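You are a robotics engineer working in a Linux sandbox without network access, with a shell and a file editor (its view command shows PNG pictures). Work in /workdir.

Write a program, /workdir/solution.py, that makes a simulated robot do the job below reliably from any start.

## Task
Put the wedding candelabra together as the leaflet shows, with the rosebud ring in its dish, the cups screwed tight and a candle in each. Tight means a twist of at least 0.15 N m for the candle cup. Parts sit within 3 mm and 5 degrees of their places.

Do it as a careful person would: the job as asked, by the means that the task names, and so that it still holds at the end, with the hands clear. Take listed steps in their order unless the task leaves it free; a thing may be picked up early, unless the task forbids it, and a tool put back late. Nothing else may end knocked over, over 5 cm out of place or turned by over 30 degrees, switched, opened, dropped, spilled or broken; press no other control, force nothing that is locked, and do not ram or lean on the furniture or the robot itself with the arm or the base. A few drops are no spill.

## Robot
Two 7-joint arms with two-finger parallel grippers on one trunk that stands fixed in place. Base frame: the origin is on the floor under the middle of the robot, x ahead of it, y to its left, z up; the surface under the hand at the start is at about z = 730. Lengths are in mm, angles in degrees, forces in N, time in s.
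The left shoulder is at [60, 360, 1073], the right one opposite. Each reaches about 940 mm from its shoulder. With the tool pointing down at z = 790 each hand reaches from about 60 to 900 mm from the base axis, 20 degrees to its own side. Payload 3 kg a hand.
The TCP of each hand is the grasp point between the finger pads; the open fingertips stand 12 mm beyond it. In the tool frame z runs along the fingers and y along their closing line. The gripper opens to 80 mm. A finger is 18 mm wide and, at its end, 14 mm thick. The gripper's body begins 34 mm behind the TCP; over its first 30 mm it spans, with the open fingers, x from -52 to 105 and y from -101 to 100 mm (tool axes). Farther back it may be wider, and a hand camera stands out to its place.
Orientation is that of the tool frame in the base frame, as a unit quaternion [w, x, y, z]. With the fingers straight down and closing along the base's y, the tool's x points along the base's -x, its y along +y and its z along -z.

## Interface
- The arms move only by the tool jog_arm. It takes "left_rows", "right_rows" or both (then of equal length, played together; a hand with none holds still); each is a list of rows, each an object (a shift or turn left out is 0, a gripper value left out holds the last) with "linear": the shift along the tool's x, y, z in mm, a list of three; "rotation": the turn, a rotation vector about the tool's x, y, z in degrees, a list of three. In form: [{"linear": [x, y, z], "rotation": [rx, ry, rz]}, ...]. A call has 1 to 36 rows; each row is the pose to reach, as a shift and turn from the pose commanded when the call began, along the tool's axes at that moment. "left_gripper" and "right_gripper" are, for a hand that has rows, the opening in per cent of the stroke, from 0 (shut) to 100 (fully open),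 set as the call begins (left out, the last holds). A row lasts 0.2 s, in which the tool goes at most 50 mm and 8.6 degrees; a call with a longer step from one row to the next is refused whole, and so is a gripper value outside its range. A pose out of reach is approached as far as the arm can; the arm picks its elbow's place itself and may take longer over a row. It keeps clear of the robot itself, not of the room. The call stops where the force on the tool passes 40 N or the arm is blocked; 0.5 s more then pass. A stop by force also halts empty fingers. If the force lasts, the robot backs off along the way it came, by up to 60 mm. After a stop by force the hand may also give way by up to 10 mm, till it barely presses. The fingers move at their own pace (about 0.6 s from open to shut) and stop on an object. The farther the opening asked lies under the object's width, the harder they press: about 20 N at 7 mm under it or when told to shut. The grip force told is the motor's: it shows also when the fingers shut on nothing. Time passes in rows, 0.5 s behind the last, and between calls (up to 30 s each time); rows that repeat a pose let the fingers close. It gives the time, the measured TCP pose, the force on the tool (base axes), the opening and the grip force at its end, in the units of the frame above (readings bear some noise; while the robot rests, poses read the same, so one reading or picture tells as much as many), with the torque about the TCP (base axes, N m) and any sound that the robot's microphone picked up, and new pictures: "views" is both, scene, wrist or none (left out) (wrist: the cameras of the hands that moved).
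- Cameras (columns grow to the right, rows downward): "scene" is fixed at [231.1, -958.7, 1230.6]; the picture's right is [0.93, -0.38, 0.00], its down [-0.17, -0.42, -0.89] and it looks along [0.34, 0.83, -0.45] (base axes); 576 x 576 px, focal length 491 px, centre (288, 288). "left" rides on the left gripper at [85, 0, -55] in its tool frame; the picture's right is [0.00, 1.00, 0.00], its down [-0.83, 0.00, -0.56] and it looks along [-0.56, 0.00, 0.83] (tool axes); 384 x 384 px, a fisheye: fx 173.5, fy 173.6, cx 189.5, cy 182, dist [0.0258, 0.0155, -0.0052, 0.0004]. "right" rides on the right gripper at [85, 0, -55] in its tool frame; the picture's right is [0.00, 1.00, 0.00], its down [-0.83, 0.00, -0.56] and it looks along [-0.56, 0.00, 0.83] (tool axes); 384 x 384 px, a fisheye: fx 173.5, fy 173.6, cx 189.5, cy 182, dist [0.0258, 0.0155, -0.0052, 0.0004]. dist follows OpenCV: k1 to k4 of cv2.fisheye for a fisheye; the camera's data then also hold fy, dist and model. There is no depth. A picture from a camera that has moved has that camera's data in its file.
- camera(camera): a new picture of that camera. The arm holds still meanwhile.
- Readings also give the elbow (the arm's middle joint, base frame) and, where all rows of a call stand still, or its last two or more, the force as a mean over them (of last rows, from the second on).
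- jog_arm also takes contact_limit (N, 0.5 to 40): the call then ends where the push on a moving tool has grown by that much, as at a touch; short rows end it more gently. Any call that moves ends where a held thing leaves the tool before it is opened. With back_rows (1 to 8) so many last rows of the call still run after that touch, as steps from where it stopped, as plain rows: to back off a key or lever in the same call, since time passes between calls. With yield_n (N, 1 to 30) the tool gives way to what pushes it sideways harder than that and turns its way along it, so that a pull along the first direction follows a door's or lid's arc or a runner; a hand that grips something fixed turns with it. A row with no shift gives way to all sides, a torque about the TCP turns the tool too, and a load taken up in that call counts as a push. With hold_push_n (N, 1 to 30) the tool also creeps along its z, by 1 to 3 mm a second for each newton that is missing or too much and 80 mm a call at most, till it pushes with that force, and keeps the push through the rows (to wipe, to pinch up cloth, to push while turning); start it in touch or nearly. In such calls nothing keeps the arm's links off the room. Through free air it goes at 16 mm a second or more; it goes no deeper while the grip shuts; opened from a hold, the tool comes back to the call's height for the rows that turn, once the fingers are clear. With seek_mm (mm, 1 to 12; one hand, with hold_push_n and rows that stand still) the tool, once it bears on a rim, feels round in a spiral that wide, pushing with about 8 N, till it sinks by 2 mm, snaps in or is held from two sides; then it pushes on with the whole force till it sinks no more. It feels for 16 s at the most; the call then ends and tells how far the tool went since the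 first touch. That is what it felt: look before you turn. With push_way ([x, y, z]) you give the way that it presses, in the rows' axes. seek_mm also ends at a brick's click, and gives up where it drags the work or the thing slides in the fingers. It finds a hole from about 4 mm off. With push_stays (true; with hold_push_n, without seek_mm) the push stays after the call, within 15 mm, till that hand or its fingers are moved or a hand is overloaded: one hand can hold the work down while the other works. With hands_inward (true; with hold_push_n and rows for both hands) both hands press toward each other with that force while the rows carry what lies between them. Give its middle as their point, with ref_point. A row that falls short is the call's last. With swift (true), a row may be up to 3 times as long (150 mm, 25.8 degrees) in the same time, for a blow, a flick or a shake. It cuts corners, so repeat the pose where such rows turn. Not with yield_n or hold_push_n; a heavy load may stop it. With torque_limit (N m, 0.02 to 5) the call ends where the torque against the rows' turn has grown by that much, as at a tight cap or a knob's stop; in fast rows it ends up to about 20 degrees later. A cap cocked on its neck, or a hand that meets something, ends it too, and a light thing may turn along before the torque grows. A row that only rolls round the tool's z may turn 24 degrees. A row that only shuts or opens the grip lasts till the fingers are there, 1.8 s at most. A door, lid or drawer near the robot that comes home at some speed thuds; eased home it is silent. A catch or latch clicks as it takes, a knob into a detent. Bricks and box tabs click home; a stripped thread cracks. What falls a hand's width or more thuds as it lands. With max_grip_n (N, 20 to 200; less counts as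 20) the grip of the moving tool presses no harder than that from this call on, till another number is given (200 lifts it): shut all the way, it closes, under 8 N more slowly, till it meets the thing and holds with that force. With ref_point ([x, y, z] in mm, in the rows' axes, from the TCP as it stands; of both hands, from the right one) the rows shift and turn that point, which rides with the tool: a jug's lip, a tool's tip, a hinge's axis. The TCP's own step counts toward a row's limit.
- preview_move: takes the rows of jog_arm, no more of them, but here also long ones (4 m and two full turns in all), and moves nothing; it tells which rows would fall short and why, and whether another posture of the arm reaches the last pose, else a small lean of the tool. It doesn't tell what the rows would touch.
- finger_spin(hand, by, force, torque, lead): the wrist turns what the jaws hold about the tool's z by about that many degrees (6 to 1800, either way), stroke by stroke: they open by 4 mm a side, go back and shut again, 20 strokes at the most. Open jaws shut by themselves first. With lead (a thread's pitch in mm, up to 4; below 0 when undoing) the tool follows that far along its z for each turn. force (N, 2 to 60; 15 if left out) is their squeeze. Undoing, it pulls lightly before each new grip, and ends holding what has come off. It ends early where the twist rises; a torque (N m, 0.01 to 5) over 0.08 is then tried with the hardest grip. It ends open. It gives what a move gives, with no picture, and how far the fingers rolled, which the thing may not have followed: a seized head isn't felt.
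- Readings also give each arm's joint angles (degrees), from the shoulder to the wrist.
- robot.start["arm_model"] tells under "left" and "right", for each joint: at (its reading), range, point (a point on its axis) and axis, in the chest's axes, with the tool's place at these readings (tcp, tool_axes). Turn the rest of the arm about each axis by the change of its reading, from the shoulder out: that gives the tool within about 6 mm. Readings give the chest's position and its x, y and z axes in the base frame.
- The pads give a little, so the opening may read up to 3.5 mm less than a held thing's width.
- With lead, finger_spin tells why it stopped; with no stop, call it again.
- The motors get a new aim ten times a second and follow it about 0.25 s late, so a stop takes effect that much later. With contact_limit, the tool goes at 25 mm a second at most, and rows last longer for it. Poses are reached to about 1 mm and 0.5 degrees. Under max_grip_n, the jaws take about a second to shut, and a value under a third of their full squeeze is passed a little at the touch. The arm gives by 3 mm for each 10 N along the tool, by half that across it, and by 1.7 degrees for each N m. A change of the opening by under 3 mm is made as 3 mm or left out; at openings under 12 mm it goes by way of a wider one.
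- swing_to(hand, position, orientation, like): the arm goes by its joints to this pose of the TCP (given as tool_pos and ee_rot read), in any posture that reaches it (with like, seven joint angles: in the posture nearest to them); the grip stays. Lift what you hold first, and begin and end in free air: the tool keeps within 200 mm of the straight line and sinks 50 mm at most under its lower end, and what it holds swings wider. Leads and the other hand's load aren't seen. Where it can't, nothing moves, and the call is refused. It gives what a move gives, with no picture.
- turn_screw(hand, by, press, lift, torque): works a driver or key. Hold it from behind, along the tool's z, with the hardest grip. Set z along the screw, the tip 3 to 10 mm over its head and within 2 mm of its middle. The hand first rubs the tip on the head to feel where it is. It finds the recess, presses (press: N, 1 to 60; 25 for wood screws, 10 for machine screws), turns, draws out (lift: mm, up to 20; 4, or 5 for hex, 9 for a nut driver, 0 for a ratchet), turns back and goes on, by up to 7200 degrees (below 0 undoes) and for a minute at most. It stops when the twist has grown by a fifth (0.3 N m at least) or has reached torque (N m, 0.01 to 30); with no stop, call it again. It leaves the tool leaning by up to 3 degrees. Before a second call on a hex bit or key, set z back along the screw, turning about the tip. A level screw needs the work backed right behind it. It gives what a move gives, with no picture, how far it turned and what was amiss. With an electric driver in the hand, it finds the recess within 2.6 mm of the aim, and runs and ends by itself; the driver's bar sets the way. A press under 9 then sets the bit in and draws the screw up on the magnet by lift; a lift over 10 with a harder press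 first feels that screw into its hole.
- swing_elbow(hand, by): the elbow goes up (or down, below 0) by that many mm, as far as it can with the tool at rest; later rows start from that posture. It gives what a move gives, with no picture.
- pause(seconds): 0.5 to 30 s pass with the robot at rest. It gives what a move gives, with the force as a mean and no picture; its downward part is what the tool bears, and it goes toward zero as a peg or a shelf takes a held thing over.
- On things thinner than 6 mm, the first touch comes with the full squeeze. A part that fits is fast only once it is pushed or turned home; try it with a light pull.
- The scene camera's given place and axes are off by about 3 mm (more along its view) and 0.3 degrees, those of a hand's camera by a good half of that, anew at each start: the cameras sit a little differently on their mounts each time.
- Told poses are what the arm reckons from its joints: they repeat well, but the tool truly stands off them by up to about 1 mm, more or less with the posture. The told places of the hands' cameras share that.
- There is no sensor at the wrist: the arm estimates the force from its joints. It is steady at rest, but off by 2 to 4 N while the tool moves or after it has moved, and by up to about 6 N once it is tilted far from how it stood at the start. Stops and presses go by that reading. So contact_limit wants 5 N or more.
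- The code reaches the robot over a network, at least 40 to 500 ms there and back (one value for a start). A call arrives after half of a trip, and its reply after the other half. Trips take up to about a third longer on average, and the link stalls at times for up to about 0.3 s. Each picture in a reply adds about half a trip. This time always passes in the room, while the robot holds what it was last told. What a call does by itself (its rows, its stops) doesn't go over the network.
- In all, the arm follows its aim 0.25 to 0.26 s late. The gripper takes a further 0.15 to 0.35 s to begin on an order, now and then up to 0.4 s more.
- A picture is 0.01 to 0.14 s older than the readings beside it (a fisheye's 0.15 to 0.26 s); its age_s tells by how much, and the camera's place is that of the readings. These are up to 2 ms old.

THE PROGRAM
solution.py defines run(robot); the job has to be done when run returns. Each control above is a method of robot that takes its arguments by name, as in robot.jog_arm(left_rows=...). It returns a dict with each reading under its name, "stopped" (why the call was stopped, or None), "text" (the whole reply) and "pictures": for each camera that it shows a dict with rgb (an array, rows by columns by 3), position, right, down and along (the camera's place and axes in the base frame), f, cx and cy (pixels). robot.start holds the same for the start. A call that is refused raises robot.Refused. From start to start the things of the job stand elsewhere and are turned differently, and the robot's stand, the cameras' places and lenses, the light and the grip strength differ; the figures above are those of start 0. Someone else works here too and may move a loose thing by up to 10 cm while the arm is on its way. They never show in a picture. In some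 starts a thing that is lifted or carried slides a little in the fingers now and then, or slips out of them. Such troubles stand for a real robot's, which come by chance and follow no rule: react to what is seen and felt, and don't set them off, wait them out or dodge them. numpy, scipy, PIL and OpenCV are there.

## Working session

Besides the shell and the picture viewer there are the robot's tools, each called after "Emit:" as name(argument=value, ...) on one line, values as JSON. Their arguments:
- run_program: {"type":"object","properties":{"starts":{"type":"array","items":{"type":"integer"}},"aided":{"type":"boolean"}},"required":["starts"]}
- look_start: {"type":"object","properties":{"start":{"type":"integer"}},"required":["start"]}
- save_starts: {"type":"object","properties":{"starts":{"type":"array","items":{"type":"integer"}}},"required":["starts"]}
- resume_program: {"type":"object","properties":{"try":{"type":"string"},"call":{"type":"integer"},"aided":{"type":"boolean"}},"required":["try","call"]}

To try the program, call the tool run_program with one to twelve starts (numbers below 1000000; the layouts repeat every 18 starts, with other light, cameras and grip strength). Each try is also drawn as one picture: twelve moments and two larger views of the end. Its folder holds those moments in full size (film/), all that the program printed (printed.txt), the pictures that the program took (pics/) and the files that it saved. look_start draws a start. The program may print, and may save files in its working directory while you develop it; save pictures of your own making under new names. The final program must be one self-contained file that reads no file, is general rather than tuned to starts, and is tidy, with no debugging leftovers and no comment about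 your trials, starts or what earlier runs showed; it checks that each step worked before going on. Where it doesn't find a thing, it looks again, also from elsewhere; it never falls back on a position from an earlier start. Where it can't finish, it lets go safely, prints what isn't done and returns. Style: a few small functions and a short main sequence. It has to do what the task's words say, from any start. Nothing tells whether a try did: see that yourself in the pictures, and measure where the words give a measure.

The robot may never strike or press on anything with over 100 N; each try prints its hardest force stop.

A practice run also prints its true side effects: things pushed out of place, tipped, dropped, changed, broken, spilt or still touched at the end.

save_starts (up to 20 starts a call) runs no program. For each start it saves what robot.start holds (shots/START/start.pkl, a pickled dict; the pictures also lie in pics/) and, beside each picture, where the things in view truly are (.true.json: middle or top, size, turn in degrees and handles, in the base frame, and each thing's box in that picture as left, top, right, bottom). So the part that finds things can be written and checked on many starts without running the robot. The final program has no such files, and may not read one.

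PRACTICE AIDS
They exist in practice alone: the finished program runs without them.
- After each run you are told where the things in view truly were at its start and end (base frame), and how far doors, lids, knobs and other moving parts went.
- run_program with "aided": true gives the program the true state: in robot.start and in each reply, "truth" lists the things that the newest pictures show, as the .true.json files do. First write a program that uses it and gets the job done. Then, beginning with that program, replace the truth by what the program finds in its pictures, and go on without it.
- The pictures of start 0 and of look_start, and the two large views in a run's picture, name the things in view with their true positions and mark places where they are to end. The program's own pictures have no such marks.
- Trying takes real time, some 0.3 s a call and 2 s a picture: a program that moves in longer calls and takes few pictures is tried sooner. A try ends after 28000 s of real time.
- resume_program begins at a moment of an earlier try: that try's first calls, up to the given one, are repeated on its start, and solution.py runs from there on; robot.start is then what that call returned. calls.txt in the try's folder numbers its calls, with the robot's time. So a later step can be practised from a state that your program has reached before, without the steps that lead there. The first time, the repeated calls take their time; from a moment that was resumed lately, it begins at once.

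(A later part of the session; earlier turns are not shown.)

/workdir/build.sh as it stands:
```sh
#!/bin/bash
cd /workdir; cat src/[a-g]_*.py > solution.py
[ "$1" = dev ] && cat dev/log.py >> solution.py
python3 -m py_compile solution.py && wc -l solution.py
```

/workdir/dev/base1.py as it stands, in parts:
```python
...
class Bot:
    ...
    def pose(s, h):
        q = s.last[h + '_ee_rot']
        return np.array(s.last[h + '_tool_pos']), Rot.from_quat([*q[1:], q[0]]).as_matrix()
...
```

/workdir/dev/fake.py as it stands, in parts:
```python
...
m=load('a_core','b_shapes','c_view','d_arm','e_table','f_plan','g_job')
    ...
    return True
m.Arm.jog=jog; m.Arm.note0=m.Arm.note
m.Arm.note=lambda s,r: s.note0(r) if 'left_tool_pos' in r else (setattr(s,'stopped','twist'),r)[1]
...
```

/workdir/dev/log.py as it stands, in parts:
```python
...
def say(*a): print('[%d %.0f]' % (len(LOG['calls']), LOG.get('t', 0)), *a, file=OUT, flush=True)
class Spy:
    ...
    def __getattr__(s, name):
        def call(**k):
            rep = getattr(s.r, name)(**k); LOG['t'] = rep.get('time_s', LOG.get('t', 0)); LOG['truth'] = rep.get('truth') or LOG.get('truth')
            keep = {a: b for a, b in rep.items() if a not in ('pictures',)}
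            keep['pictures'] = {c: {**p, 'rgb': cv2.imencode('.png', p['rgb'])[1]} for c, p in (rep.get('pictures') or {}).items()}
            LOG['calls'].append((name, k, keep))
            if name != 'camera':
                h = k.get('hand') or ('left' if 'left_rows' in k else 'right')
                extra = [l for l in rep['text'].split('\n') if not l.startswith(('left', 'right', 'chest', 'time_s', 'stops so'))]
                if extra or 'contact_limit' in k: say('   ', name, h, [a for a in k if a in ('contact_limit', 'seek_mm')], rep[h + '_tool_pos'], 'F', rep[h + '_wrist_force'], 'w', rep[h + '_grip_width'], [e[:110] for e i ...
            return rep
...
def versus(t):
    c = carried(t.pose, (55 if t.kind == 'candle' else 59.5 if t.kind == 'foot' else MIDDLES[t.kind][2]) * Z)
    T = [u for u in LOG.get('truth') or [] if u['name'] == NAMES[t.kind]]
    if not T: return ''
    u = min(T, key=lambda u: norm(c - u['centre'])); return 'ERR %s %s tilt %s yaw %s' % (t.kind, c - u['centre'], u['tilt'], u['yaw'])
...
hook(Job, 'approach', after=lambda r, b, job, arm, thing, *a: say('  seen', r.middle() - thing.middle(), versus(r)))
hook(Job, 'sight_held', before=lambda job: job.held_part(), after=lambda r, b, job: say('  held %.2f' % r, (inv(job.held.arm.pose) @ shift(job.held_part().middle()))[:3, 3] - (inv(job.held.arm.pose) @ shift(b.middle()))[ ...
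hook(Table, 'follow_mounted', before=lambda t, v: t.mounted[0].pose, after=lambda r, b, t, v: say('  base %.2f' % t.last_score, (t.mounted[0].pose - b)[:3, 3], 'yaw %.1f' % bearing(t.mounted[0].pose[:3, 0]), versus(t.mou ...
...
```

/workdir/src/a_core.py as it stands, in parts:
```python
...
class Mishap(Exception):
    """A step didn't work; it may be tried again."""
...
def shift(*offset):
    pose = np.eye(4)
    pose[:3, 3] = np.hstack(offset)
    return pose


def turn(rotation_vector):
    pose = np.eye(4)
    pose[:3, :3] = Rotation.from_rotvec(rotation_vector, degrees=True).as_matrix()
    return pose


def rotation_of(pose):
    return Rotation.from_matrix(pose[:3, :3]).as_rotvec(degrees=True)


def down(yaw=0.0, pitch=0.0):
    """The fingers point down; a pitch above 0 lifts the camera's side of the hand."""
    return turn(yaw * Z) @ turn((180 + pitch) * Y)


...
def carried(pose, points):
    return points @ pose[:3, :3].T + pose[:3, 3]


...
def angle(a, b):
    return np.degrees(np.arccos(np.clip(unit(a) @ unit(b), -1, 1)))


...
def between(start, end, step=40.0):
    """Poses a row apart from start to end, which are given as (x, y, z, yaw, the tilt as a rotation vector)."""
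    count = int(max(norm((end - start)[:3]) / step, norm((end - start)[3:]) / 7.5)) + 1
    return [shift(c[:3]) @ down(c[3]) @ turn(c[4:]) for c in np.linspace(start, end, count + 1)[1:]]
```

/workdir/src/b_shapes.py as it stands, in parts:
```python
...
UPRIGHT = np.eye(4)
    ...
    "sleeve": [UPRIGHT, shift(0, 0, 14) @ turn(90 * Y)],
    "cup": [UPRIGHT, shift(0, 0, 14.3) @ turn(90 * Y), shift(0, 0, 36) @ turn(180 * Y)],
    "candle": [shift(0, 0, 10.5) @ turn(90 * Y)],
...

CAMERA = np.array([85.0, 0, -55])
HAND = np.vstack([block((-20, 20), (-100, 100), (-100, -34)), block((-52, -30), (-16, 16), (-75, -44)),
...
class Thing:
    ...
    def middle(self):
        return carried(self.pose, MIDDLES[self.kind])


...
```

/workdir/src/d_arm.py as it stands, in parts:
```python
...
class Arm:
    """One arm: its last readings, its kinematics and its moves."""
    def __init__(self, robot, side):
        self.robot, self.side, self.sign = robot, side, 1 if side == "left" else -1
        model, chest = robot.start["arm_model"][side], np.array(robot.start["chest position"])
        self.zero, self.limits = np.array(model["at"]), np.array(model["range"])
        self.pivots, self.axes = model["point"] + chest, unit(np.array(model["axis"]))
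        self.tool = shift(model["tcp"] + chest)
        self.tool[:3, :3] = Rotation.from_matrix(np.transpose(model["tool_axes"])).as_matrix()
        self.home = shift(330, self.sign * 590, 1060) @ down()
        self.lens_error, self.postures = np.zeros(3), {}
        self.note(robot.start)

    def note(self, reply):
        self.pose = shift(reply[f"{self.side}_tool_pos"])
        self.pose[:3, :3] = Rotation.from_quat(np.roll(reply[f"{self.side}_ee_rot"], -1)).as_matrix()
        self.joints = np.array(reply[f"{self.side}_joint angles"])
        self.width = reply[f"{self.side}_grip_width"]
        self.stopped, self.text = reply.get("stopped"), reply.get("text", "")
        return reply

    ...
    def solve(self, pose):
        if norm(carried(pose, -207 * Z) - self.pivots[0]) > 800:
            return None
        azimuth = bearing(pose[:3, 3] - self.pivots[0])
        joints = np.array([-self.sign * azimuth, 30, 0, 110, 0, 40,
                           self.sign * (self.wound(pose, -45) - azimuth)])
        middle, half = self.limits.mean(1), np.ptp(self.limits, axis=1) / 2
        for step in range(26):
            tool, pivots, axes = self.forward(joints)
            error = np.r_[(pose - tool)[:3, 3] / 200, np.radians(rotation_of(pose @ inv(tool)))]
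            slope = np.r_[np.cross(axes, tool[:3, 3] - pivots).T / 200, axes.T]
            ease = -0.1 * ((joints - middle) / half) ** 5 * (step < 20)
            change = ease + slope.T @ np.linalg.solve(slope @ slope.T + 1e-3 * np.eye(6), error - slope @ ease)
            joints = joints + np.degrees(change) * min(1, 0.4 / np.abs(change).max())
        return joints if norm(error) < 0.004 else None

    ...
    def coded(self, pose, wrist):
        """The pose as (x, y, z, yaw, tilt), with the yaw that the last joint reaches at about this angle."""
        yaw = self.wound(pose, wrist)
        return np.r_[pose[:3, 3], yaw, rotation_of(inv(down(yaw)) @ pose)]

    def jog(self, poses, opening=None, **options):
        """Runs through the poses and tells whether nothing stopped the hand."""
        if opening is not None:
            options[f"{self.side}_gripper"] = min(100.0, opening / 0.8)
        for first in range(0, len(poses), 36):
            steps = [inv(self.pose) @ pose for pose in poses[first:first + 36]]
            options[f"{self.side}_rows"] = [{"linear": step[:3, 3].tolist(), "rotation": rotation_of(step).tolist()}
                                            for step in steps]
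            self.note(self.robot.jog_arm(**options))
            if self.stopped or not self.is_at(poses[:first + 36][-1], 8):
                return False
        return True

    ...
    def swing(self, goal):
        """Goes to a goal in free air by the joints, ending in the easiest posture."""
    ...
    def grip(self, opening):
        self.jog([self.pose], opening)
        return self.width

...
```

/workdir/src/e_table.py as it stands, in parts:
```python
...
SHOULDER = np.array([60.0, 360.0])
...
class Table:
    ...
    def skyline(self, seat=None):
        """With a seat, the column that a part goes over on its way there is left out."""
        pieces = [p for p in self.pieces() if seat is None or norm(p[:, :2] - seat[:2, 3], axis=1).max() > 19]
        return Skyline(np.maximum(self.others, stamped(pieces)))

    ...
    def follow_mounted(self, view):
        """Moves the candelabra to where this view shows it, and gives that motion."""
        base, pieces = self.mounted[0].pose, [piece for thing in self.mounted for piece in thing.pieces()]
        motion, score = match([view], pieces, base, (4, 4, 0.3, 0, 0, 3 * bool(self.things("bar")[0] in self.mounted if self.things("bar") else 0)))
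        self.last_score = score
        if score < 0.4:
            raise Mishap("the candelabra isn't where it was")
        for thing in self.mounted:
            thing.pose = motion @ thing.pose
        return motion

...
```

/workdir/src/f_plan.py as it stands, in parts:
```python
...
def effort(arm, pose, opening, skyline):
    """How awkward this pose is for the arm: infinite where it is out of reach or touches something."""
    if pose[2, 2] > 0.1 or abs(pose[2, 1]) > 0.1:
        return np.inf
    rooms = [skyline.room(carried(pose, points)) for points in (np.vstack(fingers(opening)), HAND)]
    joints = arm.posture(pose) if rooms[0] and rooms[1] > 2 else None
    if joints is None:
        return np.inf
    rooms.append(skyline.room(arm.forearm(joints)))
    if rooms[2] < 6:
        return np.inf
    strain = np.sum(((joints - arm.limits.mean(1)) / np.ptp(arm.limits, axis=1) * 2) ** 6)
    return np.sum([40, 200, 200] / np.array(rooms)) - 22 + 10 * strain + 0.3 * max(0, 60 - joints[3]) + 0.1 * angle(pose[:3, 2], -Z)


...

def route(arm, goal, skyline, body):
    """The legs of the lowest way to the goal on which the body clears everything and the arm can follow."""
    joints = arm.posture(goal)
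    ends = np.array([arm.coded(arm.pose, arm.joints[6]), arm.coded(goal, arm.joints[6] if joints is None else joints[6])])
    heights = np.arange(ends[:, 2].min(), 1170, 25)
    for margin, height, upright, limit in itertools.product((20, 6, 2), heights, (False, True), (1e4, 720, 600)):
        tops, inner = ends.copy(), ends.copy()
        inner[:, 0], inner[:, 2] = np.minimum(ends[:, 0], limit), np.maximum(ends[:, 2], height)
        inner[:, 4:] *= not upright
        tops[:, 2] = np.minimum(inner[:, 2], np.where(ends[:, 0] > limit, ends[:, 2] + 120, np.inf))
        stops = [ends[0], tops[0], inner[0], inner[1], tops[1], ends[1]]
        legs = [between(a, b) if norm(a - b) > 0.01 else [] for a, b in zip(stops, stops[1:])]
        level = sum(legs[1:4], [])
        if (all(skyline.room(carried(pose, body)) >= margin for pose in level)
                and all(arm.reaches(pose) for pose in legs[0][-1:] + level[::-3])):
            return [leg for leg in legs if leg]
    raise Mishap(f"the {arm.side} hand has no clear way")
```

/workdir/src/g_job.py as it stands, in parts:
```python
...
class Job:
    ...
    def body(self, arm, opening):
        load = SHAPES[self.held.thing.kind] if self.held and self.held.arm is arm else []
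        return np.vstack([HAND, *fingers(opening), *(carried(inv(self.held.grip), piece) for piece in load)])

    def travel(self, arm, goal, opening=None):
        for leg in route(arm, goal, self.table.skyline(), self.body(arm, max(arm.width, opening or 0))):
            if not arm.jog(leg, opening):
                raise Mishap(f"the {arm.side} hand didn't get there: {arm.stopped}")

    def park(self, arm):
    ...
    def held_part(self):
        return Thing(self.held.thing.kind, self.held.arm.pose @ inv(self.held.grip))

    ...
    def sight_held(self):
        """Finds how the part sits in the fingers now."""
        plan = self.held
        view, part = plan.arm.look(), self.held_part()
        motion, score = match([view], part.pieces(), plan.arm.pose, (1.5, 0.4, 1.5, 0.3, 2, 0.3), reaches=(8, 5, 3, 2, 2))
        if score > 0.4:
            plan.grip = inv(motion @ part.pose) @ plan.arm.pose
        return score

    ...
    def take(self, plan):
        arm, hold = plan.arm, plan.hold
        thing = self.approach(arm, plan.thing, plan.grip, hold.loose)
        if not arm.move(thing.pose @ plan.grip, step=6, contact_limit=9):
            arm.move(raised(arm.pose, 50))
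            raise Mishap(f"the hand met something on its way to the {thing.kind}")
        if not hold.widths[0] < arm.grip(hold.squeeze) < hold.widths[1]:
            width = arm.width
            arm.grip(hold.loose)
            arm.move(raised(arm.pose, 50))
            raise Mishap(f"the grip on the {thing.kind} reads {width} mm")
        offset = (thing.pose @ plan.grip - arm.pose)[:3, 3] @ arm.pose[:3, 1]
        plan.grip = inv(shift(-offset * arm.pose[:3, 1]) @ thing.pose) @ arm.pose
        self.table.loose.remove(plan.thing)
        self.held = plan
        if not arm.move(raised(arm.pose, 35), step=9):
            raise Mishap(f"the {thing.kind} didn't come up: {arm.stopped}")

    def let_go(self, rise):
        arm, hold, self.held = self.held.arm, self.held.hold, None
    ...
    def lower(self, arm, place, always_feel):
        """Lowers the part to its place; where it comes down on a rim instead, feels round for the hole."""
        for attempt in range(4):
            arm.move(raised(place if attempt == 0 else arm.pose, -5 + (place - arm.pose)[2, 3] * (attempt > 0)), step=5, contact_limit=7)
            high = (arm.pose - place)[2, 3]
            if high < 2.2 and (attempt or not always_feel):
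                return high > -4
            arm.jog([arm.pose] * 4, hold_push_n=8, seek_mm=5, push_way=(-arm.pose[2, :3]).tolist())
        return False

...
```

View /workdir/start0/pics/000_left.png

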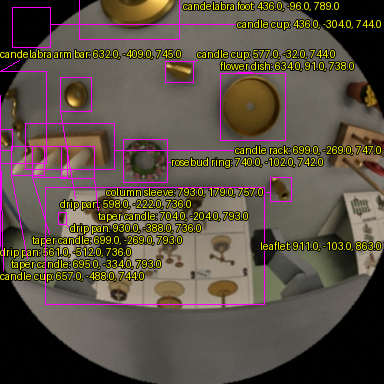

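```bash
cd /workdir; cat src/a_core.py src/b_shapes.py src/d_arm.py > solution.py; cat >> solution.py <<'E'
import time
def pv(arm, poses):
    steps = [inv(arm.pose) @ pose for pose in poses]
    rows = [{"linear": step[:3, 3].tolist(), "rotation": rotation_of(step).tolist()} for step in steps]
    return arm.robot.preview_move(**{arm.side+'_rows': rows})
def run(robot):
    L, R = Arm(robot,'left'), Arm(robot,'right')
    R.swing(R.home); print(R.pose[:3,3])
    L.swing(shift(584,126,932)@down(-120,42))
    g = shift(320,-260,945)@down(-120,42)
    r = pv(L, between(L.coded(L.pose,0), L.coded(g,0))); print({k:v for k,v in r.items()})
    r = pv(L, [g]); print(r['text'])
    r = pv(L, [shift(500,0,950)@down(-120,42)]); print(r)
    r = pv(L, [shift(1200,0,950)@down(-120,42), shift(500,0,950)@down(-120,42)]); print(r['text'])
    r = pv(L, [shift(500,0,950)@down(y,0) for y in range(-120,200,40)]); print(r['text'])
    print(L.grip(80), L.text)
E
```

```text
(no output)
```

Emit:
run_program(starts=[11], aided=true)

```text
start 11: the program ran to its end; ended at 8 s after 8 calls; force stops 0; side effects: none; picture: runs/020_start11/film.png
truly, at the start (base frame, mm): candelabra foot middle [526.0, -103.0, 789.0], turned 179.0 degrees; flower dish middle [584.0, 125.0, 738.0], turned 109.0 degrees; rosebud ring middle [714.0, 125.0, 742.0], turned 1.0 degrees; column sleeve middle [660.0, 316.0, 757.0], turned 77.0 degrees; candelabra arm bar middle [706.0, -499.0, 745.0], turned -10.0 degrees; drip pan middle [466.0, 85.0, 736.0], turned -174.0 degrees; taper candle middle [692.0, -216.0, 793.0], turned -82.0 degrees; drip pan middle [746.0, -102.0, 736.0], turned -98.0 degrees; taper candle middle [701.0, -280.0, 793.0], turned -82.0 degrees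; drip pan middle [373.0, -314.0, 736.0], turned 19.0 degrees; taper candle middle [711.0, -344.0, 793.0], turned -82.0 degrees; candle cup middle [652.0, -63.0, 744.0], turned 17.0 degrees; candle cup middle [570.0, -268.0, 744.0], turned 123.0 degrees; candle cup middle [680.0, 3.0, 744.0], turned 74.0 degrees; candle rack middle [701.0, -280.0, 747.0], turned -82.0 degrees; yellow potted plant middle [560.0, 374.0, 766.0], turned -90.0 degrees
truly, at the end (base frame, mm): candelabra foot middle [526.0, -103.0, 789.0], turned 179.0 degrees; flower dish middle [584.0, 125.0, 738.0], turned 109.0 degrees; rosebud ring middle [714.0, 125.0, 742.0], turned 1.0 degrees; column sleeve middle [660.0, 316.0, 757.0], turned 77.0 degrees; candelabra arm bar middle [706.0, -499.0, 745.0], turned -10.0 degrees; drip pan middle [466.0, 85.0, 736.0], turned -174.0 degrees; taper candle middle [692.0, -216.0, 793.0], turned -82.0 degrees; drip pan middle [746.0, -102.0, 736.0], turned -98.0 degrees; taper candle middle [701.0, -280.0, 793.0], turned -82.0 degrees; drip pan middle [373.0, -314.0, 736.0], turned 19.0 degrees; taper candle middle [711.0, -344.0, 793.0], turned -82.0 degrees; candle cup middle [652.0, -63.0, 744.0], turned 17.0 degrees; candle cup middle [570.0, -268.0, 744.0], turned 123.0 degrees; candle cup middle [680.0, 3.0, 744.0], turned 74.0 degrees; yellow potted plant middle [560.0, 374.0, 766.0], turned -90.0 degrees; canopy pole middle [655.0, 390.0, 813.0], turned -90.0 degrees
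tilt': 0, 'foot_top_z': [730.0, 742.0]}, {'name': 'taper candle', 'centre': [692.0, -216.0, 793.0], 'size': [21.0, 21.0, 110.0], 'yaw': -82.0, 'tilt': 0, 'foot_top_z': [738.0, 848.0]}, {'name': 'drip pan', 'centre': [746.0, -102.0, 736.0], 'size': [50.0, 50.0, 12.0], 'yaw': -98.0, 'tilt': 0, 'foot_top_z': [730.0, 742.0]}, {'name': 'taper candle', 'centre': [701.0, -280.0, 793.0], 'size': [21.0, 21.0, 110.0], 'yaw': -82.0, 'tilt': 0, 'foot_top_z': [738.0, 848.0]}, {'name': 'drip pan', 'centre': [373.0, -314.0, 736.0], 'size': [50.0, 50.0, 12.0], 'yaw': 19.0, 'tilt': 0, 'foot_top_z': [730.0, 742.0]}, {'name': 'taper candle', 'centre': [711.0, -344.0, 793.0], 'size': [21.0, 21.0, 110.0], 'yaw': -82.0, 'tilt': 0, 'foot_top_z': [738.0, 848.0]}, {'name': 'candle cup', 'centre': [652.0, -63.0, 744.0], 'size': [29.0, 29.0, 36.0], 'yaw': 17.0, 'tilt': 90, 'foot_top_z': [730.0, 759.0]}, {'name': 'candle cup', 'centre': [570.0, -268.0, 744.0], 'size': [29.0, 29.0, 36.0], 'yaw': 123.0, 'tilt': 90, 'foot_top_z': [730.0, 759.0]}, {'name': 'candle cup', 'centre': [680.0, 3.0, 744.0], 'size': [29.0, 29.0, 36.0], 'yaw': 74.0, 'tilt': 90, 'foot_top_z': [730.0, 759.0]}, {'name': 'yellow potted plant', 'centre': [560.0, 374.0, 766.0], 'size': [46.0, 46.0, 72.0], 'yaw': -90.0, 'tilt': 0, 'foot_top_z': [730.0, 802.0]}, {'name': 'canopy pole', 'centre': [655.0, 390.0, 813.0], 'size': [10.0, 10.0, 154.0], 'yaw': -90.0, 'tilt': 0, 'foot_top_z': [736.0, 890.0]}], 'pictures': {}}
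left hand would fall short: row 1, 2 (row 1: the arm is stretched; short by 380.0 mm and 0.0 degrees; another posture of the arm reaches the last pose)
every row is in reach
80.0 time_s: 8.2
left_tool_pos: [584.1, 125.5, 932.0]
left_ee_rot: [-0.18, 0.808, 0.468, 0.309]
left_wrist_force: [-1.1, 1.3, -0.4]
left_mean force: [-1.0, 1.29, -0.28]
left_moment: [-0.33, -0.22, -0.45]
left_grip_width: 80.0
left_grip_force: 0.1
left_joint angles: [52.6, 19.8, -19.4, 118.6, -44.4, 55.7, -55.8]
left_elbow: [190.9, 234.0, 1344.0]
right_tool_pos: [330.0, -590.0, 1059.9]
right_ee_rot: [0.0, 0.001, 1.0, 0.0]
right_wrist_force: [2.0, -0.5, -0.4]
right_mean force: [1.84, -0.61, -0.5]
right_moment: [-0.16, 0.19, -0.17]
right_grip_width: 80.0
right_grip_force: 0.1
right_joint angles: [-38.8, -34.2, -1.5, 153.1, -1.0, 61.1, -39.6]
right_elbow: [-25.7, -292.8, 1381.0]
left joints allow a turn about the tool's z of: [150.0, -240.0]
chest position: [-0.0, 0.0, 1072.9]
chest axes: [[1.0, 0.0, 0.0], [0.0, 1.0, 0.0], [0.0, 0.0, 1.0]]
```

```bash
cd /workdir; python3 - <<'E'
import re
t=open('runs/020_start11/printed.txt').read()
t=re.sub(r"'truth': \[.*?\}\], ","",t)
print(t[:1800])
E
```

```text
[ 330.  -590.2 1059.5]
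{'stopped': None, 'text': 'left hand would fall short: row 11, 12 (row 11: the arm would meet the other arm; short by 29.0 mm and 0.0 degrees; no clear posture reaches the last pose from here; it does with the tool turned by [-26.0, -3.0, -14.0] degrees about the base axes)', 'left hand would fall short': 'row 11, 12 (row 11: the arm would meet the other arm; short by 29.0 mm and 0.0 degrees; no clear posture reaches the last pose from here; it does with the tool turned by [-26.0, -3.0, -14.0] degrees about the base axes)', 'pictures': {}}
left hand would fall short: row 1 (row 1: the arm would meet the other arm; short by 70.0 mm and 0.0 degrees; no clear posture reaches the last pose from here; it does with the tool turned by [-26.0, -3.0, -14.0] degrees about the base axes)
{'stopped': None, 'text': 'every row is in reach', 'every row is in reach': '', 'pictures': {}}
left hand would fall short: row 1, 2 (row 1: the arm is stretched; short by 380.0 mm and 0.0 degrees; another posture of the arm reaches the last pose)
every row is in reach
80.0 time_s: 8.2
left_tool_pos: [584.1, 125.5, 932.0]
left_ee_rot: [-0.18, 0.808, 0.468, 0.309]
left_wrist_force: [-1.1, 1.3, -0.4]
left_mean force: [-1.0, 1.29, -0.28]
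left_moment: [-0.33, -0.22, -0.45]
left_grip_width: 80.0
left_grip_force: 0.1
left_joint angles: [52.6, 19.8, -19.4, 118.6, -44.4, 55.7, -55.8]
left_elbow: [190.9, 234.0, 1344.0]
right_tool_pos: [330.0, -590.0, 1059.9]
right_ee_rot: [0.0, 0.001, 1.0, 0.0]
right_wrist_force: [2.0, -0.5, -0.4]
right_mean force: [1.84, -0.61, -0.5]
right_moment: [-0.16, 0.19, -0.17]
right_grip_width: 80.0
right_grip_force: 0.1
right_joint angles: [-38.8, -34.2, -1.5, 153.1, -1.0, 61.1, -39.6]
right_elbow: [-25.7, -292.8, 1381.0]
left joints allow a turn about the 
```

```bash
cd /workdir; python3 - <<'E'
import re
def sub(f,a,b):
    s=open(f).read(); assert s.count(a)==1,(f,a,s.count(a)); open(f,'w').write(s.replace(a,b))
sub('src/b_shapes.py','''"cup": [UPRIGHT, shift(0, 0, 14.3) @ turn(90 * Y), shift(0, 0, 36) @ turn(180 * Y)],''',
'''"cup": [UPRIGHT, shift(0, 0, 14.3) @ turn(90 * Y), shift(0, 0, 8.2) @ turn(70 * Y), shift(0, 0, 36) @ turn(180 * Y)],''')
sub('src/d_arm.py','''    def jog(self, poses, opening=None, **options):
        """Runs through the poses and tells whether nothing stopped the hand."""
        if opening is not None:
            options[f"{self.side}_gripper"] = min(100.0, opening / 0.8)
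        for first in range(0, len(poses), 36):
            steps = [inv(self.pose) @ pose for pose in poses[first:first + 36]]
            options[f"{self.side}_rows"] = [{"linear": step[:3, 3].tolist(), "rotation": rotation_of(step).tolist()}
                                            for step in steps]
            self.note(self.robot.jog_arm(**options))
''','''    def rows(self, poses):
        steps = [inv(self.pose) @ pose for pose in poses]
        return {f"{self.side}_rows": [{"linear": s[:3, 3].tolist(), "rotation": rotation_of(s).tolist()} for s in steps]}

    def can_follow(self, poses):
        reply = self.robot.preview_move(**self.rows(poses[::-(len(poses) // 36 + 1)][::-1]))
        return "fall short" not in reply["text"]

    def jog(self, poses, opening=None, **options):
        """Runs through the poses and tells whether nothing stopped the hand."""
        if opening is not None:
            options[f"{self.side}_gripper"] = min(100.0, opening / 0.8)
        for first in range(0, len(poses), 36):
            self.note(self.robot.jog_arm(**self.rows(poses[first:first + 36]), **options))
''')
sub('src/d_arm.py','''        if norm(carried(pose, -207 * Z) - self.pivots[0]) > 800:
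            return None
''','''        wrist = carried(pose, -207 * Z)
        if norm(wrist - self.pivots[0]) > 800 or norm(wrist - self.pivots[0] * [1, -1, 1]) < 300:
            return None
''')
sub('src/d_arm.py','self.lens_error, self.postures = np.zeros(3), {}','self.lens_error, self.postures, self.failed = np.zeros(3), {}, []')
sub('src/f_plan.py','''    return np.sum([40, 200, 200] / np.array(rooms)) - 22 + 10 * strain + 0.3 * max(0, 60 - joints[3]) + 0.1 * angle(pose[:3, 2], -Z)
''','''    strain += 0.03 * max(0, 60 - joints[3]) + 0.01 * angle(pose[:3, 2], -Z)
    failures = sum(norm((pose - other)[:2, 3]) < 20 and np.abs(pose - other)[:3, :3].max() < 0.4 for other in arm.failed)
    return np.sum([40, 200, 200] / np.array(rooms)) - 22 + 10 * strain + 30 * failures
''')
sub('src/f_plan.py','''def route(arm, goal, skyline, body):
    """The legs of the lowest way to the goal on which the body clears everything and the arm can follow."""''',
'''def routes(arm, goal, skyline, body):
    """The ways to the goal on which the body clears everything, as lists of legs; of each kind the lowest."""''')
sub('src/f_plan.py','''    for margin, height, upright, limit in itertools.product((20, 6, 2), heights, (False, True), (1e4, 720, 600)):
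        tops, inner''','''    kinds = list(itertools.product((False, True), (1e4, 720, 600)))
    for margin, height, (upright, limit) in itertools.product((20, 6, 2), heights, kinds):
        if (upright, limit) not in kinds:
            continue
        tops, inner''')
sub('src/f_plan.py','''            return [leg for leg in legs if leg]
    raise Mishap(f"the {arm.side} hand has no clear way")
''','''            kinds.remove((upright, limit))
            yield [leg for leg in legs if leg]
''')
sub('src/g_job.py','''        for leg in route(arm, goal, self.table.skyline(), self.body(arm, max(arm.width, opening or 0))):
            if not arm.jog(leg, opening):
                raise Mishap(f"the {arm.side} hand didn't get there: {arm.stopped}")
''','''        for legs in routes(arm, goal, self.table.skyline(), self.body(arm, max(arm.width, opening or 0))):
            if not legs or arm.can_follow(sum(legs, [])):
                if not all(arm.jog(leg, opening) for leg in legs):
                    raise Mishap(f"the {arm.side} hand didn't get there: {arm.stopped}")
                return
        arm.failed.append(goal)
        raise Mishap(f"the {arm.side} hand has no clear way")
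''')
sub('src/e_table.py',"(4, 4, 0.3, 0, 0, 3 *","(4, 4, 0, 0, 0, 3 *")
sub('src/g_job.py','''        if score > 0.4:
            plan.grip = inv(motion @ part.pose) @ plan.arm.pose
''','''''')
sub('src/g_job.py','''            raise Mishap(f"the {thing.kind} didn't come up: {arm.stopped}")
''','''            raise Mishap(f"the {thing.kind} didn't come up: {arm.stopped}")
        self.sight_held()
''')
sub('src/g_job.py','''            if high < 2.2 and (attempt or not always_feel):
                return high > -4''','''            if high < (0.7 if always_feel else 2.2):
                return high > -4.5''')
sub('dev/log.py',"            if name != 'camera':","            if name == 'preview_move':\n                if 'short' in rep['text']: say('    PREVIEW', rep['text'][:200])\n            elif name != 'camera':")
s=open('dev/log.py').read()
s=s.replace("""say('  held %.2f' % r, (inv(job.held.arm.pose) @ shift(job.held_part().middle()))[:3, 3] - (inv(job.held.arm.pose) @ shift(b.middle()))[:3, 3], 'rot %.1f' % angle(b.pose[:3, 2], job.held_part().pose[:3, 2]), versus(b), '->', versus(job.held_part())[4:], job.held.arm.joints.round())""","""say('  held %.2f' % r, versus(b), 'w', job.held.arm.width, job.held.arm.joints.round())""")
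open('dev/log.py','w').write(s)
sub('dev/fake.py',"m.Arm.jog=jog;","m.Arm.jog=jog; m.Arm.can_follow=lambda *a:True;")
E
./build.sh dev; (python3 dev/fake.py 0 1 2 3 4 5 6 7 8 > tmp/f0.txt 2>&1 & python3 dev/fake.py 9 10 11 12 13 14 15 16 17 > tmp/f1.txt 2>&1; wait); cat tmp/f0.txt tmp/f1.txt | grep -v "^The cand" | tr '\n' ' '
```

```text
1206 solution.py
layout 0    unreachable left travel [ 410. -105.  882. -135.   -0.   50.    0.]    unreachable left mount [ 410. -105.  882. -135.   -0.   50.    0.]    unreachable left mount [ 410. -105.  876. -135.   -0.   50.    0.]    unreachable left let_go [ 410. -105.  892. -135.   -0.   50.    0.]    calls 297 21s layout 1    calls 298 33s layout 2    calls 287 17s layout 3    unreachable left travel [ 470.  -240.   895.5 -165.    -0.    42.     0. ]    unreachable left mount [ 470.  -240.   895.5 -165.    -0.    42.     0. ]    unreachable left mount [ 470.  -240.   889.5 -165.    -0.    42.     0. ]    unreachable left drop_ring [ 470.  -240.   892.5 -165.    -0.    42.     0. ]    unreachable left let_go [ 470.  -240.   915.5 -165.    -0.    42.    -0. ]    calls 284 20s layout 4    unreachable left travel [524.44 353.17 938.   133.    -0.     0.    -0.  ]    unreachable left travel [524.44 353.17 946.5  133.    -0.     0.    -0.  ]    calls 295 18s layout 5 Setback: the right hand has no clear way.    calls 317 30s layout 6    calls 285 27s layout 7    calls 290 32s layout 8    calls 304 31s layout 9    calls 315 42s layout 10    calls 289 22s layout 11    calls 290 16s layout 12    calls 288 22s layout 13    unreachable right travel [ 812.68 -121.09 1035.79  152.9    -0.     -0.     -0.  ]    calls 287 16s layout 14 Setback: the left hand has no clear way.    calls 322 24s layout 15    calls 287 21s layout 16    calls 287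 15s layout 17    calls 300 16s 
```

```bash
cd /workdir; cat > dev/sub.py <<'E'
def sub(f,a,b):
    f='/workdir/'+f; s=open(f).read(); assert s.count(a)==1,(f,a,s.count(a)); open(f,'w').write(s.replace(a,b))
E
cat > dev/allfake.sh <<'E'
cd /workdir; (python3 dev/fake.py 0 1 2 3 4 5 6 7 8 > tmp/f0.txt 2>&1 & python3 dev/fake.py 9 10 11 12 13 14 15 16 17 > tmp/f1.txt 2>&1; wait); cat tmp/f0.txt tmp/f1.txt | grep -v "^The cand" | tr '\n' ' ' | cut -c1-2500
E
PYTHONPATH=dev python3 - <<'E'
from sub import sub
sub('src/d_arm.py','''        wrist = carried(pose, -207 * Z)
        if norm(wrist - self.pivots[0]) > 800 or norm(wrist - self.pivots[0] * [1, -1, 1]) < 300:
''','''        if norm(carried(pose, WRIST) - self.pivots[0]) > 800:
''')
sub('src/b_shapes.py','CAMERA = np.array([85.0, 0, -55])','CAMERA, WRIST = np.array([85.0, 0, -55]), np.array([0.0, 0, -207])')
sub('src/f_plan.py','''    if pose[2, 2] > 0.1 or abs(pose[2, 1]) > 0.1:
''','''    if pose[2, 2] > 0.1 or abs(pose[2, 1]) > 0.1 or norm(carried(pose, WRIST)[:2] - SHOULDER * [1, -arm.sign]) < 280:
''')
E
./build.sh dev; bash dev/allfake.sh
```

```text
1205 solution.py
layout 0    calls 291 20s layout 1    calls 298 34s layout 2    calls 287 18s layout 3    calls 280 21s layout 4    unreachable left travel [524.44 353.17 938.   133.    -0.     0.    -0.  ]    unreachable left travel [524.44 353.17 946.5  133.    -0.     0.    -0.  ]    calls 295 19s layout 5    calls 291 27s layout 6    calls 282 26s layout 7    calls 291 32s layout 8    calls 304 29s layout 9    calls 315 44s layout 10    calls 289 24s layout 11    calls 288 17s layout 12    calls 288 24s layout 13    unreachable right travel [ 812.68 -121.09 1035.79  152.9    -0.     -0.     -0.  ]    calls 287 16s layout 14    calls 296 22s layout 15    calls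 287 21s layout 16    calls 287 15s layout 17    calls 300 16s 
```

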